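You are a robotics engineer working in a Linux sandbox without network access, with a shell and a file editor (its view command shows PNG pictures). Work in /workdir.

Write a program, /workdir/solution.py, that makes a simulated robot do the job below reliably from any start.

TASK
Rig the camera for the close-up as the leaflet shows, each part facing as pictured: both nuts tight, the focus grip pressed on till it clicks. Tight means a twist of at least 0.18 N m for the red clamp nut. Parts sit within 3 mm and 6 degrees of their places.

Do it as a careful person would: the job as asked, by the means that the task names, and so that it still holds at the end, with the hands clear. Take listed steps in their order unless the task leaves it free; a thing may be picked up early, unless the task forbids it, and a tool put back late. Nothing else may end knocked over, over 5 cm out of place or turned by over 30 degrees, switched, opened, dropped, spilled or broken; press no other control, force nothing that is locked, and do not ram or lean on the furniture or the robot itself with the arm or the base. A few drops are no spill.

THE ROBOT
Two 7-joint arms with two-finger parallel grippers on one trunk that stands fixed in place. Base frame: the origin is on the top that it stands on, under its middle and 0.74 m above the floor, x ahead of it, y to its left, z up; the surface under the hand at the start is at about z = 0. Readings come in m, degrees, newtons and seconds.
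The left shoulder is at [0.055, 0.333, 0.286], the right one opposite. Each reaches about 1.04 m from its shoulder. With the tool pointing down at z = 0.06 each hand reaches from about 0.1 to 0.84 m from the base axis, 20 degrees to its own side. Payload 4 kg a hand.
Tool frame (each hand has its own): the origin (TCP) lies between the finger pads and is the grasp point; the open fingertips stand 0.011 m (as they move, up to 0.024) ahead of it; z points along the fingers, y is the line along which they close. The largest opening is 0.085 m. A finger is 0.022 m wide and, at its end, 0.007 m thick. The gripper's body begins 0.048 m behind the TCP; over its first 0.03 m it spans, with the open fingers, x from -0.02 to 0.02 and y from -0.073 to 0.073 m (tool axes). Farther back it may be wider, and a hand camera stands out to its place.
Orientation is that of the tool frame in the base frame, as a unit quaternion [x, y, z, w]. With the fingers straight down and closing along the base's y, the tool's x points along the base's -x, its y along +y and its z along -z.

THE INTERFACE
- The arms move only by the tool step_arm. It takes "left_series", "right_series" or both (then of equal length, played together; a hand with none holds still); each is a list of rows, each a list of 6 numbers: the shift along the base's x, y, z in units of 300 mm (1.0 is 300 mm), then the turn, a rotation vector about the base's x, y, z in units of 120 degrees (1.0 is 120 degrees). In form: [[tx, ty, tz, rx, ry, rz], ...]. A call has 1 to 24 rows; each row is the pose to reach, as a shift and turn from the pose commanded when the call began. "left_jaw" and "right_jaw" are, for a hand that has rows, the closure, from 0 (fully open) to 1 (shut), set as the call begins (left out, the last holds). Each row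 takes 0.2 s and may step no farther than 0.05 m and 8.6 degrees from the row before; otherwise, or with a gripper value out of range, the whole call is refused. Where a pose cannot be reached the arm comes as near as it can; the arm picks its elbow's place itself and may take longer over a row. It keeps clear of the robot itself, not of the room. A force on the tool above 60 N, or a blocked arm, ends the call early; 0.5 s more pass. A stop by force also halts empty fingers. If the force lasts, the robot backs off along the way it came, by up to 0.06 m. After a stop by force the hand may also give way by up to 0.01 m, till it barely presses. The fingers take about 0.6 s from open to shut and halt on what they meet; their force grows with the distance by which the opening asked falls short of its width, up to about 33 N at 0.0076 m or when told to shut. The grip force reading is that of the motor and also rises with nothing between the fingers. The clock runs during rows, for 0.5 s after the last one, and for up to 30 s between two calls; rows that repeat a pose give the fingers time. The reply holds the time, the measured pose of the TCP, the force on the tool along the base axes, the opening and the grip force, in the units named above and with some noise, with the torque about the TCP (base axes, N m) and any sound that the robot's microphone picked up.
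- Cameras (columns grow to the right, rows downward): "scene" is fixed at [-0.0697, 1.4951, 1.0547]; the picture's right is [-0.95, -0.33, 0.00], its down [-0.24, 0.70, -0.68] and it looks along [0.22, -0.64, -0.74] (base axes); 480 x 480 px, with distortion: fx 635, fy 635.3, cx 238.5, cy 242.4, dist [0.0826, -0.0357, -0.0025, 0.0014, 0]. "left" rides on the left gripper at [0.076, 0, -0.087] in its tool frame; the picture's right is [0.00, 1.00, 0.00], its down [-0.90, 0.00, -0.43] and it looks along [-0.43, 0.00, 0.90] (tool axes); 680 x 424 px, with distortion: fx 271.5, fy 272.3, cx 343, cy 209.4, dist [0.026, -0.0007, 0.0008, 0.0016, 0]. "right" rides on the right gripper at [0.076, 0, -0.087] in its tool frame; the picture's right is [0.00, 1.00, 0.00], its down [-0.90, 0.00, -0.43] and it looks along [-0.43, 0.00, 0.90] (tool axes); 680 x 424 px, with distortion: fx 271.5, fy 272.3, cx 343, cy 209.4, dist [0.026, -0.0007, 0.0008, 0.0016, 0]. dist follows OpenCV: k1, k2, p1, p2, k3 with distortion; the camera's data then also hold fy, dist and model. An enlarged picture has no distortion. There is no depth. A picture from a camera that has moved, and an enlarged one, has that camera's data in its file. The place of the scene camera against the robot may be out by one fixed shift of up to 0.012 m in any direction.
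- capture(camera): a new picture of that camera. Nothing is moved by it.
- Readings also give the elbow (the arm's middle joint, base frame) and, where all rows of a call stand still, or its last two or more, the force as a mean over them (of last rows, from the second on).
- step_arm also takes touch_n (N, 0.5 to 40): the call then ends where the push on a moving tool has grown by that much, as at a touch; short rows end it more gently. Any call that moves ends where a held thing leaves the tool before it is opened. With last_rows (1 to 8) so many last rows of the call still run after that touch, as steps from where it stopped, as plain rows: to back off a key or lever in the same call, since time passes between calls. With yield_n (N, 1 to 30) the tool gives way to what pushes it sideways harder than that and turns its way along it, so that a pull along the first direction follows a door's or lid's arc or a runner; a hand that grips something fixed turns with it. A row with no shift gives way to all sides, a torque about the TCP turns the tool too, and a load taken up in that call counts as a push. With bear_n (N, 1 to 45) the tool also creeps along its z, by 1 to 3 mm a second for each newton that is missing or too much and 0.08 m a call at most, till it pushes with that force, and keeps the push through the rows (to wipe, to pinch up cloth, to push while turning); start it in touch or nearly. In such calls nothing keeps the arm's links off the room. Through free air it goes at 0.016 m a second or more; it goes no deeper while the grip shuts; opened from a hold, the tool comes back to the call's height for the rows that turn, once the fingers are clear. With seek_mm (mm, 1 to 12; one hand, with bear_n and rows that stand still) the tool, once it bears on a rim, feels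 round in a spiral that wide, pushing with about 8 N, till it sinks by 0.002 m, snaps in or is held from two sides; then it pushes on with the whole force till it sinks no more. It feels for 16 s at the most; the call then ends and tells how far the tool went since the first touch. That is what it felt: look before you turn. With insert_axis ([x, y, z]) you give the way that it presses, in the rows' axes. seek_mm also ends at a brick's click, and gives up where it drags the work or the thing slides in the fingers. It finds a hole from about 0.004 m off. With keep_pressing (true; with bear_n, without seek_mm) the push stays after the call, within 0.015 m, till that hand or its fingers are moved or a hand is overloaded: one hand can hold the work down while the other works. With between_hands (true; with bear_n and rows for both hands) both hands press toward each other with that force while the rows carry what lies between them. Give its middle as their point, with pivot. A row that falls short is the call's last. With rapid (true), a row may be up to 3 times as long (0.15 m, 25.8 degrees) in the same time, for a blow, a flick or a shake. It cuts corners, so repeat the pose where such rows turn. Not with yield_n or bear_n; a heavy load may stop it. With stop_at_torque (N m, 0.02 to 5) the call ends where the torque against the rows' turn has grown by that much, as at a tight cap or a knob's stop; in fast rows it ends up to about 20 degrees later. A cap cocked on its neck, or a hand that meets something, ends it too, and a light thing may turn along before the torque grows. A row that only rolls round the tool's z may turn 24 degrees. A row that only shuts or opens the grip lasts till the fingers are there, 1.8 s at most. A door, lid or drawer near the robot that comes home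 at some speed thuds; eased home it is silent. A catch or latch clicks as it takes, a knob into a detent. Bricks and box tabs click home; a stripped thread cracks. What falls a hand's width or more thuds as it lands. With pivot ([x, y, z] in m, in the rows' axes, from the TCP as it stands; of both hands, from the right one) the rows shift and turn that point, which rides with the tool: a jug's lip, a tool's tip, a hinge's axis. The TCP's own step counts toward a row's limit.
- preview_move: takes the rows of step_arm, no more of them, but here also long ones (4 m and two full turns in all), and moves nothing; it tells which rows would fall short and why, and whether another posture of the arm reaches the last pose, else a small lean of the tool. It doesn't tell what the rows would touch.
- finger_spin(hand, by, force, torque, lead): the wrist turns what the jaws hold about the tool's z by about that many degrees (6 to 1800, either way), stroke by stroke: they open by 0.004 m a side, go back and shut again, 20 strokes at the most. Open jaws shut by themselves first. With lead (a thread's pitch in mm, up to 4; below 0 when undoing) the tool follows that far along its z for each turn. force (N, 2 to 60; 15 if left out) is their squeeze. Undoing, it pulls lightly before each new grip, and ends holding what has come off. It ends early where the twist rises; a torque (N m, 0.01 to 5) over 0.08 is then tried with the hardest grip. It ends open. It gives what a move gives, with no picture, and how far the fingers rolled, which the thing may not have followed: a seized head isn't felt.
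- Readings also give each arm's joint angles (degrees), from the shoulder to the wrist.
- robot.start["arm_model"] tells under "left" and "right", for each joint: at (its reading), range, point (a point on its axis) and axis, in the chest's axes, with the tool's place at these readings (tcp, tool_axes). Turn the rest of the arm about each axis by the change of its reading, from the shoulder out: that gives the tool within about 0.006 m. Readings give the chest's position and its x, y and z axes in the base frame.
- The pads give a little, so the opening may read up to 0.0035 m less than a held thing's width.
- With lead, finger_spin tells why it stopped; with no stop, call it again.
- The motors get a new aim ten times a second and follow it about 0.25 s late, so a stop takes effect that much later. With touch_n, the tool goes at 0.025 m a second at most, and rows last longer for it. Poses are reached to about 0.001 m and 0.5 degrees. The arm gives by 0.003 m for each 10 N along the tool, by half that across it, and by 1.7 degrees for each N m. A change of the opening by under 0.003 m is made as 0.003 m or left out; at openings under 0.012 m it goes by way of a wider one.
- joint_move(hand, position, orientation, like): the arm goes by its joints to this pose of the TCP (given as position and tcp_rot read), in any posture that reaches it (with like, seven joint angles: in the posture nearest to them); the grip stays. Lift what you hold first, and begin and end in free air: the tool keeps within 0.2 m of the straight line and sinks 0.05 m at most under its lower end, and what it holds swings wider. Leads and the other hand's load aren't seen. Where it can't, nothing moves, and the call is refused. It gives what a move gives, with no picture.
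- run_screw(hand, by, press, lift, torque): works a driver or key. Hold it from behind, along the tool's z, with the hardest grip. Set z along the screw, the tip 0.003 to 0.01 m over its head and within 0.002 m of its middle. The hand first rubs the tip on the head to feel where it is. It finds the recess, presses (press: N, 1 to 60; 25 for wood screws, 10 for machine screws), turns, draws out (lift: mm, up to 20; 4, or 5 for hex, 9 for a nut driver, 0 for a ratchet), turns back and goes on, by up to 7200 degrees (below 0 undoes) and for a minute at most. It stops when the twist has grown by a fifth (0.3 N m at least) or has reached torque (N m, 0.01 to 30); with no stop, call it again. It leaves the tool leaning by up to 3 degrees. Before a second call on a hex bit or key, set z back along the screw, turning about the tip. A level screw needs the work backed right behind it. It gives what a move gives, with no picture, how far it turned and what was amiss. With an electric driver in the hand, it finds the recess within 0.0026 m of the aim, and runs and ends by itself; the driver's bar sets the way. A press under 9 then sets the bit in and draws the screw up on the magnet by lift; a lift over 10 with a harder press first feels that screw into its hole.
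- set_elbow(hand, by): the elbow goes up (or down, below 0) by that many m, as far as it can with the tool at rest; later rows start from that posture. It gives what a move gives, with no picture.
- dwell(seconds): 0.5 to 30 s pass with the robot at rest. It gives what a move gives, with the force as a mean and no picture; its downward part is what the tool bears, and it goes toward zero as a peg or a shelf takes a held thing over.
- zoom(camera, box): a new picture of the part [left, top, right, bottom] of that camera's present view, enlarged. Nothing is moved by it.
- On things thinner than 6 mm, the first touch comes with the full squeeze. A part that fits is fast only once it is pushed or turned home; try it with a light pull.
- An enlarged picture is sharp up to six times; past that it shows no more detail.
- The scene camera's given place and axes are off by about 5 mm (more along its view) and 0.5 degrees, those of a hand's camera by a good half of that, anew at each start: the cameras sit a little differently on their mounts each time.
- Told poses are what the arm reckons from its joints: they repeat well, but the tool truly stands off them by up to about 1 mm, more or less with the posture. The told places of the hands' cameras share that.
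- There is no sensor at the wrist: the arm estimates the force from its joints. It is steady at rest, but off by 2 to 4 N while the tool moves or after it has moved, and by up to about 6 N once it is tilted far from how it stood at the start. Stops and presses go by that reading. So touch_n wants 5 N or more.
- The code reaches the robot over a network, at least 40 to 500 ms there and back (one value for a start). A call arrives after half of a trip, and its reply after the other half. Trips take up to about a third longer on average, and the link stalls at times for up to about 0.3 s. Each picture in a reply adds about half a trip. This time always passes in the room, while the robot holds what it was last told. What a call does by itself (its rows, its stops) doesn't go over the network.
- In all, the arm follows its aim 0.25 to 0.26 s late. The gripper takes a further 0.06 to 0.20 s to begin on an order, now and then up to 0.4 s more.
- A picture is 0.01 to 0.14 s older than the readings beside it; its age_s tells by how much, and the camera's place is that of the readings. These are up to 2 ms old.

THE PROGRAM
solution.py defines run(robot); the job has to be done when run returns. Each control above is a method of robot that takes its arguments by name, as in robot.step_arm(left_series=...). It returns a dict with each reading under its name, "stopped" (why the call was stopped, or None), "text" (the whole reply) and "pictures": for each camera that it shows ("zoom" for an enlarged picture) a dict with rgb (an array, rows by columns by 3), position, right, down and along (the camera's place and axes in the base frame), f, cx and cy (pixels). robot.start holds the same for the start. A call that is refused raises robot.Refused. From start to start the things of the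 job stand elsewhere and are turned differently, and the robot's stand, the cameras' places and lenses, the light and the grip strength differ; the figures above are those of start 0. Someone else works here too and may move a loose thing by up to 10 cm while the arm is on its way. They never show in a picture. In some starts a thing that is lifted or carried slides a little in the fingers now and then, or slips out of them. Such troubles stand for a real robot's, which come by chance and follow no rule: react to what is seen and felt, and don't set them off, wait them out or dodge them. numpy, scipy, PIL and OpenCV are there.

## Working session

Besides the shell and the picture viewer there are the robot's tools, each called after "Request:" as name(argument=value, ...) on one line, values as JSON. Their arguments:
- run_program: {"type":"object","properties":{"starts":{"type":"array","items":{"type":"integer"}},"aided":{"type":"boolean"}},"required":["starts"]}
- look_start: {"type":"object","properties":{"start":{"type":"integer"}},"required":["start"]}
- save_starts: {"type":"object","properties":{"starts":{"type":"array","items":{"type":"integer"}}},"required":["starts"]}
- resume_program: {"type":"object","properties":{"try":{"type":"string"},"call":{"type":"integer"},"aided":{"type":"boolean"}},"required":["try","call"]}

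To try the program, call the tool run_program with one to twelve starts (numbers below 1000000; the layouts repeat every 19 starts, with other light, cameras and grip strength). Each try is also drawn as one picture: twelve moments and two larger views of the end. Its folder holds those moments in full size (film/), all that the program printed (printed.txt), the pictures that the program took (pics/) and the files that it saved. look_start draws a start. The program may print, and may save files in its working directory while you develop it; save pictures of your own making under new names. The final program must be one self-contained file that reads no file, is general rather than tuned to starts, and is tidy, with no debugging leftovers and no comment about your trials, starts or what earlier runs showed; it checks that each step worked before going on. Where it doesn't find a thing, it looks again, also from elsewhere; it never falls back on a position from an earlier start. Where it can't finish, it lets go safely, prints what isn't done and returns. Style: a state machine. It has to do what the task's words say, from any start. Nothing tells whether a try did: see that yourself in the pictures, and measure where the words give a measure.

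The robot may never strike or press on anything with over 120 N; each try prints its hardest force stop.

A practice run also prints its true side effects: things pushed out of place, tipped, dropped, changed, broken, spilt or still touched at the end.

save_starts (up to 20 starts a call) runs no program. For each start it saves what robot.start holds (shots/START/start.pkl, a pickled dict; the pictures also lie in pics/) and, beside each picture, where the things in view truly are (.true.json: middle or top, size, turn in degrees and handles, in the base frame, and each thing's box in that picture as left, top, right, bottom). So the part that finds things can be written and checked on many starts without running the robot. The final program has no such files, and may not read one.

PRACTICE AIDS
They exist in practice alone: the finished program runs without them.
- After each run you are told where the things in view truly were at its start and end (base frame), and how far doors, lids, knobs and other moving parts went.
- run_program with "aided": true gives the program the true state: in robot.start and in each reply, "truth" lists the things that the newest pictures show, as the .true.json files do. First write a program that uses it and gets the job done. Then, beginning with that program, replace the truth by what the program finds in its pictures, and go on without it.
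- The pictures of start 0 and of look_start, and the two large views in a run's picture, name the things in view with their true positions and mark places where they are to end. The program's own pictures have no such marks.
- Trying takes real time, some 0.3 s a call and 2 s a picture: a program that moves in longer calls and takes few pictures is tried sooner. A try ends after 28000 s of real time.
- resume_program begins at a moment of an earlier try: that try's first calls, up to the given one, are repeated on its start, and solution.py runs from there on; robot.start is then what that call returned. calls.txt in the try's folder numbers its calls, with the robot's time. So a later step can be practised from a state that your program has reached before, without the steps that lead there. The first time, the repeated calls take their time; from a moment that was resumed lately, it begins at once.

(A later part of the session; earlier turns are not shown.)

Request:
run_program(starts=[0,1,2,3,4,5,7,8], aided=true)

```text
start 0: the program ran to its end; ended at 751 s after 576 calls; force stops 0; side effects: closeup nut1 is still touched; picture: runs/021_start0/film.png
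truly, at the start (base frame, m): camera sled middle [0.352, 0.66, 0.032], turned -90.0 degrees; carbon rod middle [0.453, 0.66, 0.013], turned -90.0 degrees; rod clamp middle [0.14, 0.715, 0.006], turned 139.0 degrees; carbon rod middle [0.498, 0.66, 0.013], turned -90.0 degrees; rod clamp middle [0.151, 0.609, 0.006], turned -65.0 degrees; film camera middle [0.108, 0.906, 0.041], turned -152.0 degrees; macro lens middle [0.433, 0.883, 0.025], turned -126.0 degrees; filter hood middle [0.414, 0.985, 0.039], turned -9.0 degrees; orange lens filter middle [0.485, 0.46, 0.047], turned -90.0 degrees; green lens filter middle [0.485, 0.42, 0.047], turned -90.0 degrees; memory cartridge middle [0.485, 0.34, 0.022], turned -90.0 degrees; camera battery middle [0.166, 1.007, 0.025], turned 154.0 degrees; accessory bar middle [0.386, 0.401, 0.013], turned 168.0 degrees; little monitor middle [0.166, 0.488, 0.026], turned -73.0 degrees; camera microphone middle [0.249, 0.507, 0.021], turned -88.0 degrees; camera floodlight middle [0.242, 0.283, 0.023], turned -171.0 degrees
truly, at the end (base frame, m): camera sled middle [0.352, 0.66, 0.032], turned -90.0 degrees; carbon rod middle [0.402, 0.664, 0.042], turned 89.0 degrees; rod clamp middle [0.37, 0.795, 0.059], turned -88.0 degrees; carbon rod middle [0.34, 0.633, 0.039], turned -90.0 degrees; rod clamp middle [0.37, 0.526, 0.059], turned 91.0 degrees; film camera middle [0.108, 0.906, 0.041], turned -152.0 degrees; macro lens middle [0.433, 0.883, 0.025], turned -126.0 degrees; filter hood middle [0.414, 0.985, 0.039], turned -9.0 degrees; orange lens filter middle [0.485, 0.46, 0.047], turned -90.0 degrees; green lens filter middle [0.485, 0.42, 0.047], turned -90.0 degrees; memory cartridge middle [0.485, 0.34, 0.022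], turned -90.0 degrees; camera battery middle [0.166, 1.007, 0.025], turned 154.0 degrees; accessory bar middle [0.386, 0.401, 0.013], turned 168.0 degrees; little monitor middle [0.166, 0.488, 0.026], turned -73.0 degrees; camera microphone middle [0.249, 0.507, 0.021], turned -88.0 degrees; camera floodlight middle [0.242, 0.283, 0.023], turned -171.0 degrees
c58 s1 choose: no hand can take the rod
c79 s1 choose: no hand can take the rod
c225 s4 insert: the nut does not go in
c268 s4 insert: the nut does not go in
c327 s4 insert: the nut does not go in
c370 s4 insert: the nut does not go in
c429 s4 insert: the nut does not go in
c472 s4 insert: the nut does not go in
c532 s4 insert: the nut does not go in
c575 s4 insert: the nut does not go in
c575 s4 not fitted: nut, nut, grip, camera, lens, cartridge, battery, hood, orange, green, bar, microphone, floodlight
END 750.8 {'calls': 576, 'looks': 125} cpu 64 MB 251

start 1: the program ran to its end; ended at 1396 s after 530 calls; force stops 0; side effects: none; picture: runs/021_start1/film.png
truly, at the start (base frame, m): camera sled middle [0.352, 0.06, 0.032], turned -90.0 degrees; carbon rod middle [0.453, 0.06, 0.013], turned -90.0 degrees; rod clamp middle [0.058, 0.102, 0.006], turned 39.0 degrees; carbon rod middle [0.498, 0.06, 0.013], turned -90.0 degrees; rod clamp middle [0.069, -0.096, 0.006], turned 170.0 degrees; film camera middle [0.181, 0.351, 0.041], turned -74.0 degrees; macro lens middle [0.293, 0.295, 0.029], turned -97.0 degrees; filter hood middle [0.405, 0.283, 0.039], turned -160.0 degrees; orange lens filter middle [0.485, -0.14, 0.047], turned -90.0 degrees; green lens filter middle [0.485, -0.18, 0.047], turned -90.0 degrees; memory cartridge middle [0.485, -0.26, 0.022], turned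 -90.0 degrees; camera battery middle [0.228, 0.233, 0.025], turned -4.0 degrees; accessory bar middle [0.3, -0.185, 0.013], turned -83.0 degrees; little monitor middle [0.17, 0.106, 0.026], turned -81.0 degrees; camera microphone middle [0.186, -0.12, 0.021], turned -155.0 degrees; camera floodlight middle [0.389, -0.287, 0.023], turned 12.0 degrees
truly, at the end (base frame, m): camera sled middle [0.352, 0.06, 0.032], turned -90.0 degrees; carbon rod middle [0.399, 0.06, 0.03], turned 90.0 degrees; rod clamp middle [0.371, -0.074, 0.043], turned -90.0 degrees; carbon rod middle [0.34, 0.06, 0.03], turned -90.0 degrees; rod clamp middle [0.369, 0.194, 0.043], turned -90.0 degrees; film camera middle [0.37, 0.105, 0.081], turned -90.0 degrees; macro lens middle [0.371, 0.043, 0.077], turned -89.0 degrees; filter hood middle [0.37, -0.02, 0.077], turned 90.0 degrees; orange lens filter middle [0.37, -0.008, 0.093], turned -90.0 degrees; green lens filter middle [0.37, -0.032, 0.093], turned -90.0 degrees; memory cartridge middle [0.37, 0.111, 0.114], turned -89.0 degrees; camera battery middle [0.37, 0.131, 0.107], turned 90.0 degrees; accessory bar middle [0.369, 0.09, 0.125], turned 90.0 degrees; little monitor middle [0.309, 0.09, 0.152], turned -89.0 degrees; camera microphone middle [0.369, 0.088, 0.147], turned -90.0 degrees; camera floodlight middle [0.43, 0.085, 0.149], turned -89.0 degrees
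c528 sNone the camera is rigged
END 1395.8 {'calls': 530, 'looks': 161} cpu 92 MB 253

start 2: the program ran to its end; ended at 1539 s after 577 calls; force stops 0; side effects: none; picture: runs/021_start2/film.png
truly, at the start (base frame, m): camera sled middle [0.352, 0.56, 0.032], turned -90.0 degrees; carbon rod middle [0.453, 0.56, 0.013], turned -90.0 degrees; rod clamp middle [0.169, 0.692, 0.006], turned -16.0 degrees; carbon rod middle [0.498, 0.56, 0.013], turned -90.0 degrees; rod clamp middle [0.379, 0.268, 0.006], turned 97.0 degrees; film camera middle [0.159, 0.81, 0.041], turned 113.0 degrees; macro lens middle [0.413, 0.831, 0.025], turned 101.0 degrees; filter hood middle [0.62, 0.898, 0.039], turned 162.0 degrees; orange lens filter middle [0.485, 0.36, 0.047], turned -90.0 degrees; green lens filter middle [0.485, 0.32, 0.047], turned -90.0 degrees; memory cartridge middle [0.485, 0.24, 0.022], turned -90.0 degrees; camera battery middle [0.556, 0.819, 0.025], turned -144.0 degrees; accessory bar middle [0.288, 0.333, 0.013], turned -92.0 degrees; little monitor middle [0.077, 0.465, 0.026], turned 78.0 degrees; camera microphone middle [0.246, 0.455, 0.021], turned 85.0 degrees; camera floodlight middle [0.391, 0.19, 0.023], turned 73.0 degrees
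truly, at the end (base frame, m): camera sled middle [0.352, 0.559, 0.032], turned -90.0 degrees; carbon rod middle [0.4, 0.56, 0.03], turned 90.0 degrees; rod clamp middle [0.37, 0.694, 0.043], turned 90.0 degrees; carbon rod middle [0.341, 0.559, 0.03], turned -90.0 degrees; rod clamp middle [0.37, 0.425, 0.043], turned 89.0 degrees; film camera middle [0.37, 0.604, 0.081], turned -90.0 degrees; macro lens middle [0.371, 0.542, 0.077], turned -90.0 degrees; filter hood middle [0.371, 0.48, 0.077], turned 90.0 degrees; orange lens filter middle [0.371, 0.468, 0.093], turned -90.0 degrees; green lens filter middle [0.371, 0.492, 0.093], turned -90.0 degrees; memory cartridge middle [0.371, 0.611, 0.114], turned -90.0 degrees; camera battery middle [0.37, 0.63, 0.107], turned 90.0 degrees; accessory bar middle [0.37, 0.589, 0.125], turned 90.0 degrees; little monitor middle [0.31, 0.589, 0.152], turned -90.0 degrees; camera microphone middle [0.37, 0.587, 0.147], turned -90.0 degrees; camera floodlight middle [0.43, 0.585, 0.149], turned -90.0 degrees
c247 s6 press: the left arm stopped: it fell short
c576 sNone the camera is rigged
END 1538.9 {'calls': 577, 'looks': 174} cpu 86 MB 250

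start 3: the program ran to its end; ended at 904 s after 610 calls; force stops 0; side effects: closeup nut0 is still touched; picture: runs/021_start3/film.png
truly, at the start (base frame, m): camera sled middle [0.352, 0.36, 0.032], turned -90.0 degrees; carbon rod middle [0.453, 0.36, 0.013], turned -90.0 degrees; rod clamp middle [0.322, 0.549, 0.006], turned -97.0 degrees; carbon rod middle [0.498, 0.36, 0.013], turned -90.0 degrees; rod clamp middle [0.407, 0.135, 0.006], turned -158.0 degrees; film camera middle [0.112, 0.53, 0.041], turned -126.0 degrees; macro lens middle [0.219, 0.42, 0.025], turned -55.0 degrees; filter hood middle [0.597, 0.655, 0.039], turned -136.0 degrees; orange lens filter middle [0.485, 0.16, 0.047], turned -90.0 degrees; green lens filter middle [0.485, 0.12, 0.047], turned -90.0 degrees; memory cartridge middle [0.485, 0.04, 0.022], turned -90.0 degrees; camera battery middle [0.205, 0.593, 0.025], turned 28.0 degrees; accessory bar middle [0.203, 0.279, 0.013], turned 16.0 degrees; little monitor middle [0.138, 0.027, 0.026], turned 113.0 degrees; camera microphone middle [0.25, 0.034, 0.021], turned 148.0 degrees; camera floodlight middle [0.271, 0.136, 0.023], turned -103.0 degrees
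truly, at the end (base frame, m): camera sled middle [0.352, 0.36, 0.032], turned -90.0 degrees; carbon rod middle [0.403, 0.366, 0.042], turned 89.0 degrees; rod clamp middle [0.37, 0.226, 0.059], turned 90.0 degrees; carbon rod middle [0.339, 0.356, 0.042], turned 90.0 degrees; rod clamp middle [0.37, 0.494, 0.059], turned -90.0 degrees; film camera middle [0.112, 0.53, 0.041], turned -126.0 degrees; macro lens middle [0.219, 0.42, 0.025], turned -55.0 degrees; filter hood middle [0.597, 0.655, 0.039], turned -136.0 degrees; orange lens filter middle [0.485, 0.16, 0.047], turned -90.0 degrees; green lens filter middle [0.485, 0.12, 0.047], turned -90.0 degrees; memory cartridge middle [0.485, 0.04, 0.022], turned -90.0 degrees; camera battery middle [0.205, 0.593, 0.025], turned 28.0 degrees; accessory bar middle [0.203, 0.279, 0.013], turned 16.0 degrees; little monitor middle [0.138, 0.027, 0.026], turned 113.0 degrees; camera microphone middle [0.25, 0.034, 0.021], turned 148.0 degrees; camera floodlight middle [0.271, 0.136, 0.023], turned -103.0 degrees
c157 s3 insert: the clamp does not go in
c200 s3 insert: the clamp does not go in
c238 s4 grasp: the fingers did not close on the nut
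c242 s4 the nut is not where it was
c298 s4 insert: the nut does not go in
c359 s4 insert: the nut does not go in
c402 s4 insert: the nut does not go in
c463 s4 insert: the nut does not go in
c506 s4 insert: the nut does not go in
c566 s4 insert: the nut does not go in
c609 s4 insert: the nut does not go in
c609 s4 not fitted: nut, nut, grip, camera, lens, cartridge, battery, hood, orange, green, bar, microphone, floodlight
END 903.7 {'calls': 610, 'looks': 123} cpu 70 MB 253

start 4: the program ran to its end; ended at 1874 s after 515 calls; force stops 0; side effects: sampler nut1 was pushed out of place; picture: runs/021_start4/film.png
truly, at the start (base frame, m): camera sled middle [0.352, 0.06, 0.032], turned -90.0 degrees; carbon rod middle [0.453, 0.06, 0.013], turned -90.0 degrees; rod clamp middle [0.202, 0.234, 0.006], turned -42.0 degrees; carbon rod middle [0.498, 0.06, 0.013], turned -90.0 degrees; rod clamp middle [0.245, -0.159, 0.006], turned -78.0 degrees; film camera middle [0.188, 0.063, 0.041], turned -44.0 degrees; macro lens middle [0.236, 0.368, 0.025], turned 87.0 degrees; filter hood middle [0.511, 0.324, 0.039], turned 73.0 degrees; orange lens filter middle [0.485, -0.14, 0.047], turned -90.0 degrees; green lens filter middle [0.485, -0.18, 0.047], turned -90.0 degrees; memory cartridge middle [0.485, -0.26, 0.022], turned -90.0 degrees; camera battery middle [0.297, 0.247, 0.025], turned 76.0 degrees; accessory bar middle [0.354, -0.26, 0.013], turned 157.0 degrees; little monitor middle [0.115, -0.043, 0.026], turned -37.0 degrees; camera microphone middle [0.234, -0.086, 0.021], turned -63.0 degrees; white diffuser middle [0.485, -0.22, 0.034], turned -90.0 degrees
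truly, at the end (base frame, m): camera sled middle [0.352, 0.06, 0.032], turned -90.0 degrees; carbon rod middle [0.4, 0.059, 0.03], turned 90.0 degrees; rod clamp middle [0.37, -0.075, 0.043], turned 90.0 degrees; carbon rod middle [0.34, 0.06, 0.03], turned 90.0 degrees; rod clamp middle [0.37, 0.194, 0.043], turned -90.0 degrees; film camera middle [0.188, 0.063, 0.041], turned -44.0 degrees; macro lens middle [0.329, 0.393, 0.025], turned 45.0 degrees; filter hood middle [0.511, 0.324, 0.039], turned 73.0 degrees; orange lens filter middle [0.485, -0.14, 0.047], turned -90.0 degrees; green lens filter middle [0.485, -0.18, 0.047], turned -90.0 degrees; memory cartridge middle [0.485, -0.26, 0.022], turned -90.0 degrees; camera battery middle [0.297, 0.247, 0.025], turned 76.0 degrees; accessory bar middle [0.354, -0.26, 0.013], turned 157.0 degrees; little monitor middle [0.115, -0.043, 0.026], turned -37.0 degrees; camera microphone middle [0.234, -0.086, 0.021], turned -63.0 degrees; camera floodlight middle [0.139, -0.261, 0.023], turned 135.0 degrees
c128 s3 grasp: the fingers did not close on the clamp
c134 s3 the clamp is not where it was
c222 s4 carry: the right arm stopped: stopped in row 5 (right hand): the held thing left the tool; the commanded pose 
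c235 s4 grasp: the fingers met something on their way to the nut
c241 s4 grasp: the fingers met something on their way to the nut
c294 s5 the nut is not where it was
c317 s5 the nut is not where it was
c337 s5 search: the nut is not in sight
c352 s5 the nut is not where it was
c369 s5 search: the nut is not in sight
c384 s5 the nut is not where it was
c401 s5 search: the nut is not in sight
c413 s5 search: the nut is not in sight
c468 s5 tighten: the nut does not come tight
c474 s5 the nut is not where it was
c490 s5 search: the nut is not in sight
c501 s5 search: the nut is not in sight
c513 s5 search: the nut is not in sight
c513 s5 not fitted: nut, grip, camera, lens, cartridge, battery, hood, orange, green, bar, microphone, floodlight, mon
END 1873.5 {'calls': 515, 'looks': 168} cpu 89 MB 252

start 5: the program ran to its end; ended at 323 s after 153 calls; force stops 0; side effects: none; picture: runs/021_start5/film.png
truly, at the start (base frame, m): camera sled middle [0.352, 0.06, 0.032], turned -90.0 degrees; carbon rod middle [0.453, 0.06, 0.013], turned -90.0 degrees; rod clamp middle [0.195, 0.11, 0.006], turned 60.0 degrees; carbon rod middle [0.498, 0.06, 0.013], turned -90.0 degrees; rod clamp middle [0.386, -0.253, 0.006], turned 144.0 degrees; film camera middle [0.204, 0.374, 0.041], turned -13.0 degrees; macro lens middle [0.092, 0.13, 0.025], turned 55.0 degrees; filter hood middle [0.63, 0.35, 0.039], turned -125.0 degrees; orange lens filter middle [0.485, -0.14, 0.047], turned -90.0 degrees; green lens filter middle [0.485, -0.18, 0.047], turned -90.0 degrees; memory cartridge middle [0.485, -0.26, 0.022], turned -90.0 degrees; camera battery middle [0.174, 0.208, 0.025], turned -32.0 degrees; accessory bar middle [0.287, -0.152, 0.013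], turned -86.0 degrees; little monitor middle [0.104, -0.048, 0.026], turned 81.0 degrees; camera microphone middle [0.154, -0.25, 0.021], turned 28.0 degrees; camera floodlight middle [0.052, -0.161, 0.023], turned 118.0 degrees
truly, at the end (base frame, m): camera sled middle [0.352, 0.06, 0.032], turned -90.0 degrees; carbon rod middle [0.4, 0.059, 0.03], turned 90.0 degrees; rod clamp middle [0.195, 0.11, 0.006], turned 60.0 degrees; carbon rod middle [0.34, 0.059, 0.03], turned -90.0 degrees; rod clamp middle [0.369, 0.194, 0.043], turned 90.0 degrees; film camera middle [0.204, 0.374, 0.041], turned -13.0 degrees; macro lens middle [0.092, 0.13, 0.025], turned 55.0 degrees; filter hood middle [0.63, 0.35, 0.039], turned -125.0 degrees; orange lens filter middle [0.485, -0.14, 0.047], turned -90.0 degrees; green lens filter middle [0.485, -0.18, 0.047], turned -90.0 degrees; memory cartridge middle [0.485, -0.26, 0.022], turned -90.0 degrees; camera battery middle [0.174, 0.208, 0.025], turned -32.0 degrees; accessory bar middle [0.287, -0.152, 0.013], turned -86.0 degrees; little monitor middle [0.104, -0.048, 0.026], turned 81.0 degrees; camera microphone middle [0.154, -0.25, 0.021], turned 28.0 degrees; camera floodlight middle [0.052, -0.161, 0.023], turned 118.0 degrees
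c135 s3 choose: the right arm stopped: it fell short
c138 s3 choose: the right arm stopped: it fell short
c141 s3 choose: the right arm stopped: it fell short
c143 s3 choose: the right arm stopped: it fell short
c145 s3 choose: the right arm stopped: it fell short
c147 s3 choose: the right arm stopped: it fell short
c149 s3 choose: the right arm stopped: it fell short
c151 s3 choose: the right arm stopped: it fell short
c151 s3 not fitted: clamp, nut, nut, grip, camera, lens, cartridge, battery, hood, orange, green, bar, microphone, flo
END 322.6 {'calls': 153, 'looks': 45} cpu 35 MB 253

start 7: the program ran to its end; ended at 1291 s after 544 calls; force stops 0; side effects: none; picture: runs/021_start7/film.png
truly, at the start (base frame, m): camera sled middle [0.352, 0.16, 0.032], turned -90.0 degrees; carbon rod middle [0.453, 0.16, 0.013], turned -90.0 degrees; rod clamp middle [0.238, 0.184, 0.006], turned 25.0 degrees; carbon rod middle [0.498, 0.16, 0.013], turned -90.0 degrees; rod clamp middle [0.325, -0.059, 0.006], turned 176.0 degrees; film camera middle [0.109, 0.437, 0.041], turned 178.0 degrees; macro lens middle [0.595, 0.455, 0.025], turned -13.0 degrees; filter hood middle [0.311, 0.503, 0.039], turned 75.0 degrees; orange lens filter middle [0.485, -0.04, 0.047], turned -90.0 degrees; green lens filter middle [0.485, -0.08, 0.047], turned -90.0 degrees; memory cartridge middle [0.485, -0.16, 0.022], turned -90.0 degrees; camera battery middle [0.499, 0.422, 0.025], turned 132.0 degrees; accessory bar middle [0.112, 0.086, 0.013], turned 154.0 degrees; little monitor middle [0.024, -0.096, 0.026], turned 17.0 degrees; camera microphone middle [0.345, -0.158, 0.021], turned -130.0 degrees; camera floodlight middle [0.218, -0.138, 0.023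], turned 116.0 degrees
truly, at the end (base frame, m): camera sled middle [0.351, 0.16, 0.032], turned -90.0 degrees; carbon rod middle [0.399, 0.159, 0.03], turned 90.0 degrees; rod clamp middle [0.37, 0.026, 0.043], turned -91.0 degrees; carbon rod middle [0.339, 0.16, 0.03], turned 90.0 degrees; rod clamp middle [0.369, 0.294, 0.043], turned 90.0 degrees; film camera middle [0.37, 0.205, 0.081], turned -90.0 degrees; macro lens middle [0.37, 0.143, 0.077], turned -90.0 degrees; filter hood middle [0.37, 0.08, 0.077], turned 91.0 degrees; orange lens filter middle [0.37, 0.068, 0.093], turned -89.0 degrees; green lens filter middle [0.369, 0.091, 0.093], turned -90.0 degrees; camera battery middle [0.37, 0.23, 0.107], turned -89.0 degrees; accessory bar middle [0.37, 0.189, 0.125], turned 91.0 degrees; little monitor middle [0.472, 0.174, 0.016], turned 72.0 degrees; camera microphone middle [0.37, 0.191, 0.147], turned 91.0 degrees; camera floodlight middle [0.31, 0.193, 0.149], turned 90.0 degrees; white diffuser middle [0.311, 0.205, 0.16], turned -89.0 degrees
c438 s15 grasp: the fingers did not close on the microphone
c444 s15 the microphone is not where it was
c543 sNone the camera is rigged
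END 1291.0 {'calls': 544, 'looks': 171} cpu 98 MB 259

start 8: the program ran to its end; ended at 1134 s after 385 calls; force stops 1, the hardest at 68 N; side effects: none; picture: runs/021_start8/film.png
truly, at the start (base frame, m): camera sled middle [0.352, 0.16, 0.032], turned -90.0 degrees; carbon rod middle [0.453, 0.16, 0.013], turned -90.0 degrees; rod clamp middle [0.444, 0.49, 0.006], turned -42.0 degrees; carbon rod middle [0.498, 0.16, 0.013], turned -90.0 degrees; rod clamp middle [0.204, 0.114, 0.006], turned -41.0 degrees; film camera middle [0.189, 0.44, 0.041], turned -32.0 degrees; macro lens middle [0.226, 0.265, 0.025], turned 176.0 degrees; filter hood middle [0.453, 0.38, 0.039], turned -2.0 degrees; orange lens filter middle [0.485, -0.04, 0.047], turned -90.0 degrees; green lens filter middle [0.485, -0.08, 0.047], turned -90.0 degrees; memory cartridge middle [0.485, -0.16, 0.022], turned -90.0 degrees; camera battery middle [0.534, 0.417, 0.025], turned -170.0 degrees; accessory bar middle [0.276, -0.055, 0.013], turned -96.0 degrees; little monitor middle [0.248, -0.118, 0.026], turned 170.0 degrees; camera microphone middle [0.109, 0.077, 0.021], turned -40.0 degrees; camera floodlight middle [0.34, -0.166, 0.023], turned 161.0 degrees
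truly, at the end (base frame, m): camera sled middle [0.262, 0.091, 0.032], turned -30.0 degrees; carbon rod middle [0.286, 0.132, 0.03], turned 150.0 degrees; rod clamp middle [0.155, 0.174, 0.043], turned -30.0 degrees; carbon rod middle [0.257, 0.081, 0.03], turned 150.0 degrees; rod clamp middle [0.388, 0.04, 0.043], turned 150.0 degrees; film camera middle [0.189, 0.44, 0.041], turned -32.0 degrees; macro lens middle [0.276, 0.385, 0.024], turned 160.0 degrees; filter hood middle [0.453, 0.38, 0.039], turned -2.0 degrees; orange lens filter middle [0.485, -0.04, 0.047], turned -90.0 degrees; green lens filter middle [0.485, -0.08, 0.047], turned -90.0 degrees; memory cartridge middle [0.485, -0.16, 0.022], turned -90.0 degrees; camera battery middle [0.534, 0.417, 0.025], turned -170.0 degrees; accessory bar middle [0.276, -0.055, 0.013], turned -96.0 degrees; little monitor middle [0.248, -0.118, 0.026], turned 170.0 degrees; camera microphone middle [0.109, 0.077, 0.021], turned -40.0 degrees; camera floodlight middle [0.34, -0.166, 0.023], turned 161.0 degrees
c264 s6 release: the left arm stopped: it fell short
c282 s6 carry: the sled is not in sight
c285 s6 carry: the left arm stopped: stopped in row 10 (left hand): the force on the tool passed its limit at 68 N (th
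c310 s6 search: the grip is not in sight
c328 s6 search: the grip is not in sight
c347 s6 search: the grip is not in sight
c365 s6 search: the grip is not in sight
c384 s6 search: the grip is not in sight
c384 s6 not fitted: grip, camera, lens, cartridge, battery, hood, orange, green, bar, microphone, floodlight, monitor,
END 1134.3 {'calls': 385, 'looks': 127} cpu 73 MB 260
```

```bash
cd /workdir; cut -c1-150 runs/021_start1/notes.txt | grep -v "gripped" | awk 'NR<=400' | sed 's/^  //' | grep -v " host \| in hand " | sed 's/stopped in row.*N *[^[]*//' | head -170
```

```text
c38 v15 calibrated left sled [ 0.2 -2.9 1.2 -6.1 -7.4 2.2] [369.8 60.2 0.1] -89.855
c38 v15 == t=78 step 0 rod left p0 w15 open 33/23 cost 0.0 
c42 v17 inspect [e0.96 c0.92 x1.9 s0.86] [e0.94 c1.00 x0.9 s0.84] (0.0003 0.0748) [453.1 59.9 13.5]
c50 v19 load [e0.74 c0.73 x0.5 s0.50] [e0.86 c0.80 x0.5 s0.62] [-0.1 -0.3 4.6] [0. 0.4 0.1]
c51 v20 sled 0.849 [ 0. 0.1 0.1 -0.2 -0.1 -0.7]
c54 v21 load [e0.51 c0.70 x0.5 s0.33] [e0.85 c0.79 x0.5 s0.60] [-0.1 -0.4 5. ] [ 0. -0.2 -0. ]
c54 v21 sled 0.778 [-0.1 0.2 0. -0.1 -0.2 0. ]
c56 v21 inserted 0 None [-0.3 0. -0.4 0.7 -1.2 2.7] [0.5, 0.6, 1.0]
c61 v23 sled 0.713 [ 0.2 -0.5 -0.1 0.2 0.7 0.3]
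c61 v23 verify [e0.83 c0.91 x1.9 s0.74] [ 0.2 -1. 0.2] [-0. -0. 0.1]
c61 v23 == t=141 step 1 rod left p0 w15 open 23/20 cost 1.0 
c65 v25 inspect [e0.92 c0.97 x1.9 s0.86] [e0.89 c1.00 x0.9 s0.79] (0.0006 0.115) [497.7 60.2 13. ]
c72 v27 load [e0.70 c0.99 x0.5 s0.58] [e0.88 c1.00 x0.5 s0.74] [-0. -0.2 5. ] [0. 0.8 0. ]
c73 v28 sled 0.775 [-0.3 0. -0.1 0.6 0.2 -2. ]
c76 v29 load [e0.88 c0.99 x0.5 s0.73] [e0.99 c0.99 x0.5 s0.82] [4.1 0.1 0.9] [0. 1.8 0.1]
c76 v29 sled 0.778 [ 0.1 -0.1 -0. 0.5 0.1 0.8]
c78 v29 inserted 0 None [ 0.1 -0.7 -0.2 4.9 0.7 -4.1] [0.9, -0.4, 0.8]
c83 v31 sled 0.721 [ 0.1 0.1 -0.1 0.1 -0.4 0.6]
c83 v31 verify [e0.79 c0.96 x1.8 s0.72] [ 0.2 -0.3 -0.5] [-0.4 0. 0.3]
c83 v31 == t=177 step 2 clamp left p0 w24 open 42/32 cost 0.1 
c87 v33 inspect [e0.95 c0.71 x2.0 s0.72] [e0.92 c0.73 x1.0 s0.68] (0.0015 0.105) [ 68.8 -96.2 -0.2]
c94 v35 load [e0.96 c0.62 x1.0 s0.64] [e0.95 c0.64 x1.0 s0.64] [-0.2 0. 0.6] [ 0. -0.3 0.1]
c95 v36 sled 0.742 [-0. -0.2 -0.2 -0.5 -0.4 0.7]
c98 v37 load [e0.90 c0.83 x1.0 s0.72] [e0.92 c0.83 x1.0 s0.74] [-0.3 -0. 0. ] [-0. -0.4 0.1]
c98 v37 sled 0.760 [-0.2 0. -0. 0.5 0.3 -3.9]
c100 v37 inserted 0 None [ 0.1 -0.3 -0.1 2.8 -3.7 1.3] [0.4, -0.7, 1.0]
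c103 v38 sled 0.816 [ 0.1 0. -0.2 -0.4 -0.3 3.2]
c103 v38 verify [e0.95 c0.92 x1.0 s0.81] [ 0.2 -0.2 0.8] [ 0.2 -0.3 -0.1]
c120 v44 calibrated right sled [-2.3 -2.8 -0.4 -5.6 -6.9 -2. ] [370.1 60.3 -0.7] -89.813
c120 v44 == t=250 step 3 clamp right p0 w24 open 42/32 cost 0.9 
c124 v46 inspect [e0.96 c0.73 x2.0 s0.74] [e0.94 c0.78 x1.0 s0.73] (0.0009 0.256) [ 57.6 102.5 -0.1]
c132 v48 load [e0.40 c0.80 x1.0 s0.31] [e0.88 c0.76 x1.0 s0.67] [-0.6 0.5 -0.4] [ 0.1 -1.5 0.1]
c133 v49 sled 0.818 [-0.7 0.5 -0.1 -0. 1. 0.7]
c136 v50 load [e0.76 c0.77 x1.0 s0.58] [e0.91 c0.81 x1.0 s0.72] [ 0.3 -0.1 0.7] [-0. 1.4 0. ]
c136 v50 sled 0.835 [ 0.6 -0. 0. -0.2 0. -1. ]
c138 v50 inserted 0 None [ 0.1 -0.3 -0.3 -1.5 1.1 4.4] [1.3, -0.4, 0.0]
c141 v51 sled 0.780 [-0.5 -0.2 -0.1 0. 0.3 1.9]
c141 v51 verify [e0.93 c0.89 x1.0 s0.77] [0.2 0.3 0.7] [0.1 0. 0.2]
c143 v51 == t=306 step 4 nut left p0 w29 open 47/37 cost 0.1 
c145 v52 inspect [e0.94 c0.57 x1.0 s0.60] [e0.94 c0.57 x1.0 s0.60] (0.0007 0.282) [477.8 388. -0. ]
c153 v54 load [e0.43 c0.76 x1.0 s0.33] [e0.92 c0.80 x1.0 s0.72] [-1.6 0.2 0.9] [ 0. -0.3 0. ]
c154 v55 sled 0.698 [ 0.1 -1.1 0.2 0.2 -0.5 -2.7]
c157 v56 load [e0.53 c0.79 x1.0 s0.41] [e0.88 c0.80 x1.0 s0.69] [-0.4 0.1 1.2] [ 0. -0.5 0. ]
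c157 v56 sled 0.739 [ 0.2 0.2 -0. 0.4 -1. 0.6]
c159 v56 inserted 0 stopped in row 7 (left hand): the force on the tool changed by as much as was asked; the commanded pose now lies on the row's li
c162 v57 load [e0.84 c0.80 x1.0 s0.66] [e0.89 c0.80 x1.0 s0.69] [ 0.4 0.1 -0.3] [0. 0.3 0. ]
c162 v57 sled 0.674 [-0.1 -0.1 -0.1 0.2 -0.8 -0.2]
c164 v57 inserted 1 stopped in row 10 (left hand): the force on the tool changed by as much as was asked; the commanded pose now lies on the row's l
c167 v57 spin [ 0.9 0.5 -2. ] fingers rolled: 720.0 | strokes: 5
c170 v57 spin [ 0.8 0.6 -2. ] fingers rolled: 720.0 | strokes: 5
c173 v57 spin [ 0.5 0.9 -2.3] fingers rolled: 720.0 | strokes: 5
c176 v57 spin [0.4 0.8 0.1] fingers rolled: 156.0 | strokes: 3 | stopped: the twist at the wrist rose to the torque asked for
c179 v57 spin [-0.4 0.6 -0.3] fingers rolled: 2.0 | strokes: 2 | stopped: the twist at the wrist rose to the torque asked for
c182 v58 sled 0.652 [ 0.5 0.7 0. -0.7 -0. 6.4]
c182 v58 verify [e0.80 c0.76 x1.0 s0.61] [-0. -0.1 0.7] [0.1 0.5 0. ]
c182 v58 == t=562 step 5 nut left p0 w29 open 47/37 cost 0.1 
c184 v59 inspect [e0.92 c0.62 x1.0 s0.62] [e0.92 c0.62 x1.0 s0.62] (0.0009 6.953) [196.7 -29.8 -0. ]
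c191 v61 load [e0.88 c0.79 x1.0 s0.68] [e0.93 c0.80 x1.0 s0.73] [-0.5 0.3 0.4] [ 0.1 -0.5 0. ]
c192 v62 sled 0.821 [-0.5 0. 0.1 -0. -0.3 -3.8]
c195 v63 load [e0.74 c0.77 x1.0 s0.56] [e0.89 c0.80 x1.0 s0.69] [-1.7 0.3 1.9] [ 0.1 -0.6 0. ]
c195 v63 sled 0.816 [-0.7 -0. 0.2 -0.2 -0.5 0.4]
c197 v63 inserted 0 stopped in row 10 (left hand): the force on the tool changed by as much as was asked; the commanded pose now lies on the row's l
c200 v63 spin [ 0.5 0.8 -0.6] fingers rolled: 720.0 | strokes: 5
c203 v63 spin [ 0.6 0.3 -1.4] fingers rolled: 720.0 | strokes: 5
c206 v63 spin [ 0.9 0.3 -2. ] fingers rolled: 720.0 | strokes: 5
c209 v63 spin [ 1. -0.1 0. ] fingers rolled: 209.0 | strokes: 4 | stopped: the twist at the wrist rose to the torque asked for
c212 v63 spin [ 1. 0.7 -0.3] fingers rolled: 1.0 | strokes: 2 | stopped: the twist at the wrist rose to the torque asked for
c215 v64 sled 0.868 [ 0.6 -0.1 0.2 0.6 1.1 0.9]
c215 v64 verify [e0.65 c0.72 x1.0 s0.48] [-0. 0.4 1.2] [0.2 0.2 0. ]
c215 v64 == t=820 step 6 grip left p0 w31 open 49/39 cost 0.0 
c217 v65 inspect [e0.90 c0.64 x1.0 s0.61] [e0.90 c0.64 x1.0 s0.61] (0.0009 0.753) [241.6 37. 0. ]
c225 v67 load [e0.72 c0.33 x1.0 s0.35] [e0.79 c0.34 x1.0 s0.39] [-1. -0.1 0.5] [-0. -0.7 0. ]
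c226 v68 sled 0.652 [ 0.5 0.3 -0.1 -0.5 1. -3.1]
c229 v69 load [e0.31 c0.40 x1.0 s0.16] [e0.86 c0.42 x1.0 s0.47] [-1.7 0.2 0.3] [ 0.1 -0.4 -0. ]
c229 v69 sled 0.712 [ 0.2 0.1 -0.1 -0.1 0.1 -2.1]
c231 v69 inserted 0 None [-0.1 -1.1 1. 0.7 -1.5 4.5] [1.3, -2.8, 3.8]
c232 v69 HEARD press heard: snap
c232 v69 pressed [ 0.2 -1.5 -5.7 -6.4 -0.1 1.6] heard: snap
c236 v70 sled 0.615 [ 0.1 -0.7 -0.3 0.1 0.3 5.8]
c236 v70 verify [e0.87 c0.57 x1.0 s0.55] [-0.5 -0.6 0.7] [-0.3 0.2 0.1]
c236 v70 == t=864 step 7 camera left p-24 w70 open 85/78 cost 2.9 
c241 v72 inspect [e0.80 c0.80 x2.0 s0.66] [e0.84 c0.83 x1.0 s0.67] (0.0004 0.359) [178.4 356. 0.1]
c248 v74 load [e0.84 c0.85 x1.0 s0.68] [e0.84 c0.85 x1.0 s0.68] [ 0.1 0.1 -0. ] [-0.1 -0.1 0.1]
c249 v75 sled 0.757 [-1. 0.2 0.4 0.3 -0.2 -1.9]
c252 v76 load [e0.73 c0.86 x1.0 s0.59] [e0.85 c0.85 x1.0 s0.69] [ 0.7 0.2 -0.3] [0. 0.2 0.1]
c252 v76 sled 0.760 [ 0.4 -0. 0.2 0.7 -0. -0.7]
c254 v76 inserted 0 None [-0.2 0.2 0.8 -1.9 -3.1 -1.1] [2.7, 0.2, -0.7]
c259 v78 sled 0.750 [ 0. 0. -0.1 0.5 -0.7 0.3]
c259 v78 verify [e0.81 c0.75 x2.0 s0.63] [-0.1 -0.3 0.3] [-0.1 0.2 0.1]
c259 v78 == t=905 step 8 lens left p-12 w48 open 66/56 cost 0.2 
c263 v80 inspect [e0.84 c0.71 x2.0 s0.64] [e0.81 c0.69 x1.0 s0.58] (0.0016 0.807) [293.1 294.5 29.1]
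c270 v82 load [e0.86 c0.67 x1.0 s0.60] [e0.91 c0.69 x1.0 s0.65] [ 0.5 0.2 -0.2] [ 0. 0.1 -0. ]
c271 v83 sled 0.760 [ 0. 0.2 -0.1 0.4 -0.1 -0.4]
c274 v84 load [e0.86 c0.68 x1.0 s0.61] [e0.88 c0.69 x1.0 s0.62] [-0.1 0.1 -0.1] [0. 0.1 0. ]
c274 v84 sled 0.754 [-0.2 0.2 0.1 0.2 -0.1 0.9]
c277 v84 inserted 0 None [ 0.2 -0.4 0.7 0.2 -2.5 -2.9] [0.7, -0.7, 1.9]
c280 v85 sled 0.798 [ 0.3 0. 0.4 -0.2 -1.5 0.1]
c280 v85 verify [e0.81 c0.72 x1.0 s0.59] [-0.1 0.6 -0.9] [-0.7 -0. 0.1]
c282 v85 == t=954 step 9 cartridge right p0 w4 open 22/12 cost 0.8 
c287 v87 inspect [e0.93 c0.89 x1.7 s0.81] [e0.95 c0.95 x1.0 s0.84] (0.0006 3.630) [ 485.4 -259.6 4.1]
c294 v89 load [e0.94 c0.84 x0.2 s0.55] [e0.94 c0.77 x0.3 s0.60] [ 5.8 -0.4 -0.5] [-0. 7.6 -0. ]
c295 v90 sled 0.801 [ 0.5 -0.3 -0.3 -2.9 2.3 2.3]
c298 v91 load [e0.89 c0.82 x0.6 s0.67] [e0.95 c0.89 x0.2 s0.58] [-1.4 0.2 3.3] [0. 1.5 0.1]
c298 v91 sled 0.735 [ 0.1 -0. 0.3 -2. -0.8 3. ]
c300 v91 inserted 0 None [-0.4 0.2 0.2 -1.1 4.7 -2.4] [2.9, -1.7, 3.1]
c303 v92 sled 0.744 [-0.5 0.1 -0.1 -0.9 0.8 -1.3]
c303 v92 verify [e0.99 c0.90 x0.6 s0.79] [-0.3 -0.1 0. ] [0.2 0.3 0.1]
c305 v92 == t=998 step 10 battery left p-12 w37 open 55/45 cost 0.2 
c310 v94 inspect [e0.86 c0.96 x2.0 s0.80] [e0.83 c0.98 x1.0 s0.75] (0.0004 0.692) [228. 232.9 0.4]
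c317 v96 load [e0.82 c0.86 x1.0 s0.67] [e0.96 c0.87 x1.0 s0.79] [-1.3 0. 0.3] [-0.1 -1.4 0.1]
c318 v97 sled 0.832 [ 0. -0.6 -0.1 0.3 0.3 -3.7]
c321 v98 load [e0.94 c0.84 x1.0 s0.75] [e0.98 c0.84 x1.0 s0.79] [ 0.4 -0.1 0.3] [ 0. 0.4 -0. ]
c321 v98 sled 0.814 [ 0.1 0.1 -0.1 0.4 0.1 0.7]
c323 v98 inserted 0 None [ 0.5 -0.2 1.3 -1. -2.9 1. ] [-0.1, -1.6, 4.1]
c326 v99 sled 0.778 [-0.2 -0.4 0. 0.6 2.2 -0.7]
c326 v99 verify [e0.97 c0.46 x0.6 s0.51] [-0.2 0.1 0.9] [-0.9 0.1 -0.2]
c326 v99 == t=1035 step 11 hood left p12 w48 open 66/56 cost 0.2 
c330 v101 inspect [e0.95 c0.94 x2.0 s0.86] [e0.91 c0.89 x1.0 s0.76] (0.0002 0.0430) [404.3 282.5 -0. ]
c338 v103 load [e0.62 c0.95 x1.0 s0.54] [e0.94 c0.97 x1.0 s0.84] [ 0.2 -0.2 -0. ] [-0.4 -0. -0.1]
c339 v104 sled 0.740 [-0.3 1. -0. -1.1 -2.6 1.6]
c342 v105 load [e0.85 c0.96 x1.0 s0.76] [e0.97 c0.96 x1.0 s0.86] [ 0.5 -0.1 0.1] [ 0. 0.1 -0.1]
c342 v105 sled 0.727 [-0.3 0.1 -0.2 0.7 -1.3 -0.1]
c344 v105 inserted 0 None [-0.2 -0.2 0.9 -1.7 -2.5 -2.2] [1.2, -0.4, 1.4]
c349 v107 sled 0.748 [ 0.3 -0.1 -0. 0.4 -0. -0.4]
c349 v107 verify [e0.92 c0.98 x2.0 s0.86] [ 0.3 -0.4 -0.2] [0.2 0.2 0. ]
c349 v107 == t=1077 step 12 orange left p0 w6 open 24/14 cost 0.0 
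c353 v109 inspect [e0.96 c0.72 x1.9 s0.73] [e0.94 c0.55 x1.0 s0.59] (0.0008 0.597) [ 484.6 -139.9 4.1]
c360 v111 load [e0.95 c0.90 x0.9 s0.79] [e0.95 c0.91 x0.9 s0.81] [ 0.1 -0. -0.2] [ 0.1 -0.4 -0. ]
c361 v112 sled 0.763 [-0.1 -0.1 0.4 1.6 2.9 0.1]
c364 v113 load [e0.95 c0.94 x0.9 s0.82] [e0.96 c0.96 x0.9 s0.84] [-0.5 -0.1 0.1] [-0. -0.3 -0.2]
c364 v113 sled 0.757 [ 0. 0.4 0.2 1.1 1.1 -0.6]
c367 v113 inserted 0 None [-0.3 -0.4 0.5 -3.9 -1.9 2.5] [-0.4, -0.6, 1.9]
c370 v114 sled 0.786 [ 0. -0.3 0. 0.8 0.7 0.4]
c370 v114 verify [e0.94 c0.44 x0.6 s0.48] [0.1 0.1 1. ] [-0.2 -0.2 0.3]
c370 v114 == t=1113 step 13 green left p0 w6 open 24/14 cost 0.0 
c374 v116 inspect [e0.96 c0.86 x1.9 s0.82] [e0.94 c0.97 x1.0 s0.84] (0.0013 0.240) [ 484.4 -179.9 4.1]
c381 v118 load [e0.35 c0.93 x0.9 s0.30] [e0.96 c0.99 x0.9 s0.86] [-0.4 0.3 -0.1] [ 0.2 -0.6 0.2]
c382 v119 sled 0.773 [-0.4 0.1 -0.2 -1.2 -0.3 1.4]
c385 v120 load [e0.31 c0.99 x0.9 s0.28] [e0.95 c1.00 x0.9 s0.86] [ 0.1 -0.3 0.1] [-0.2 -0.2 -0.2]
c385 v120 sled 0.766 [ 0.1 0.3 0. -0.6 -0.4 -0.7]
c388 v120 inserted 0 None [-0.2 -0.4 0.4 2.4 -1.9 3. ] [-0.9, -1.1, 0.8]
c391 v121 sled 0.751 [-0.2 -0.4 -0.1 -0.4 0.7 0.9]
c391 v121 verify [e0.94 c1.00 x0.6 s0.80] [-0. -0. 0.5] [0. 0. 0.]
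c391 v121 == t=1151 step 14 bar left p0 w26 open 44/34 cost 0.0 
c395 v123 inspect [e0.78 c0.67 x2.0 s0.57] [e0.82 c0.83 x1.0 s0.66] (0.0004 0.0358) [ 299.5 -185.5 -0. ]
c403 v125 load [e0.27 c0.79 x0.9 s0.21] [e0.81 c0.79 x0.9 s0.62] [ 0.5 -0.5 0.5] [-0.1 0.2 -0.2]
c404 v126 sled 0.808 [ 0.3 -0.2 0. -1.2 -1.2 -2. ]
c407 v127 load [e0.50 c0.80 x0.9 s0.39] [e0.78 c0.79 x0.9 s0.61] [ 0.1 0.4 -0.5] [ 0.1 -0.1 0. ]
c407 v127 sled 0.813 [ 0.2 -0.2 0.3 -0.9 -1.3 0.4]
c409 v127 inserted 0 None [ 0.2 -0.2 0.1 3. 0.2 -0.4] [-0.2, -1.3, 1.1]
c414 v129 sled 0.743 [ 0. -0.3 -0.1 0.4 0.7 -0.7]
c414 v129 verify [e0.79 c0.80 x2.0 s0.64] [ 0.3 0. -0.4] [ 0.1 -0.1 -0. ]
c414 v129 == t=1194 step 15 microphone left p0 w24 open 42/32 cost 0.0 
c418 v131 inspect [e0.72 c0.94 x2.0 s0.66] [e0.74 c0.91 x1.0 s0.63] (0.0011 1.998) [ 187.4 -118.8 0.1]
c425 v133 load [e0.73 c0.71 x0.9 s0.53] [e0.85 c0.72 x0.9 s0.62] [-2.8 0.1 2. ] [ 0. -2.5 -0. ]
c426 v134 sled 0.779 [ 0.1 0.9 0.2 0.9 0.7 -1.3]
c429 v135 load [e0.52 c0.77 x0.9 s0.40] [e0.86 c0.74 x0.9 s0.63] [ 0.8 -0.1 -1.1] [-0.1 0.5 0.1]
c429 v135 sled 0.821 [ 0.3 0. 0.4 0.2 0.4 -0.4]
c431 v135 inserted 0 stopped in row 8 (left hand): the force on the tool changed by as much as was asked; the commanded pose now lies on the row's l
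c434 v136 load [e0.54 c0.73 x0.9 s0.40] [e0.86 c0.75 x0.9 s0.64] [-1.4 0. 1.7] [-0. -0.7 0. ]
c434 v136 sled 0.851 [-0.2 -0. 0. 0.5 0.3 -0.1]
c436 v136 inserted 1 stopped in row 9 (left hand): the force on the tool changed by as much as was asked; the commanded pose now lies on the row's l
c439 v136 inserted 2 stopped in row 9 (left hand): the force on the tool changed by as much as was asked; the commanded pose now lies on the row's l
c442 v136 inserted 3 stopped in row 9 (left hand): the force on the tool changed by as much as was asked; the commanded pose now lies on the row's l
c445 v137 load [e0.58 c0.73 x0.9 s0.42] [e0.83 c0.74 x0.9 s0.61] [ 1.1 -0.2 -0.6] [-0.1 0.5 0.1]
c445 v137 sled 0.823 [-0.2 0.2 0.1 -0. 0.3 -0.3]
c447 v137 inserted 4 stopped in row 9 (left hand): the force on the tool changed by as much as was asked; the commanded pose now lies on the row's l
c450 v137 inserted 5 stopped in row 9 (left hand): the force on the tool changed by as much as was asked; the commanded pose now lies on the row's l
c453 v137 inserted 6 stopped in row 8 (left hand): the force on the tool changed by as much as was asked; the commanded pose now lies on the row's l
c456 v138 load [e0.68 c0.75 x0.9 s0.50] [e0.85 c0.73 x0.9 s0.62] [ 0.8 0.1 -0.7] [ 0.1 0.4 -0.1]
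```

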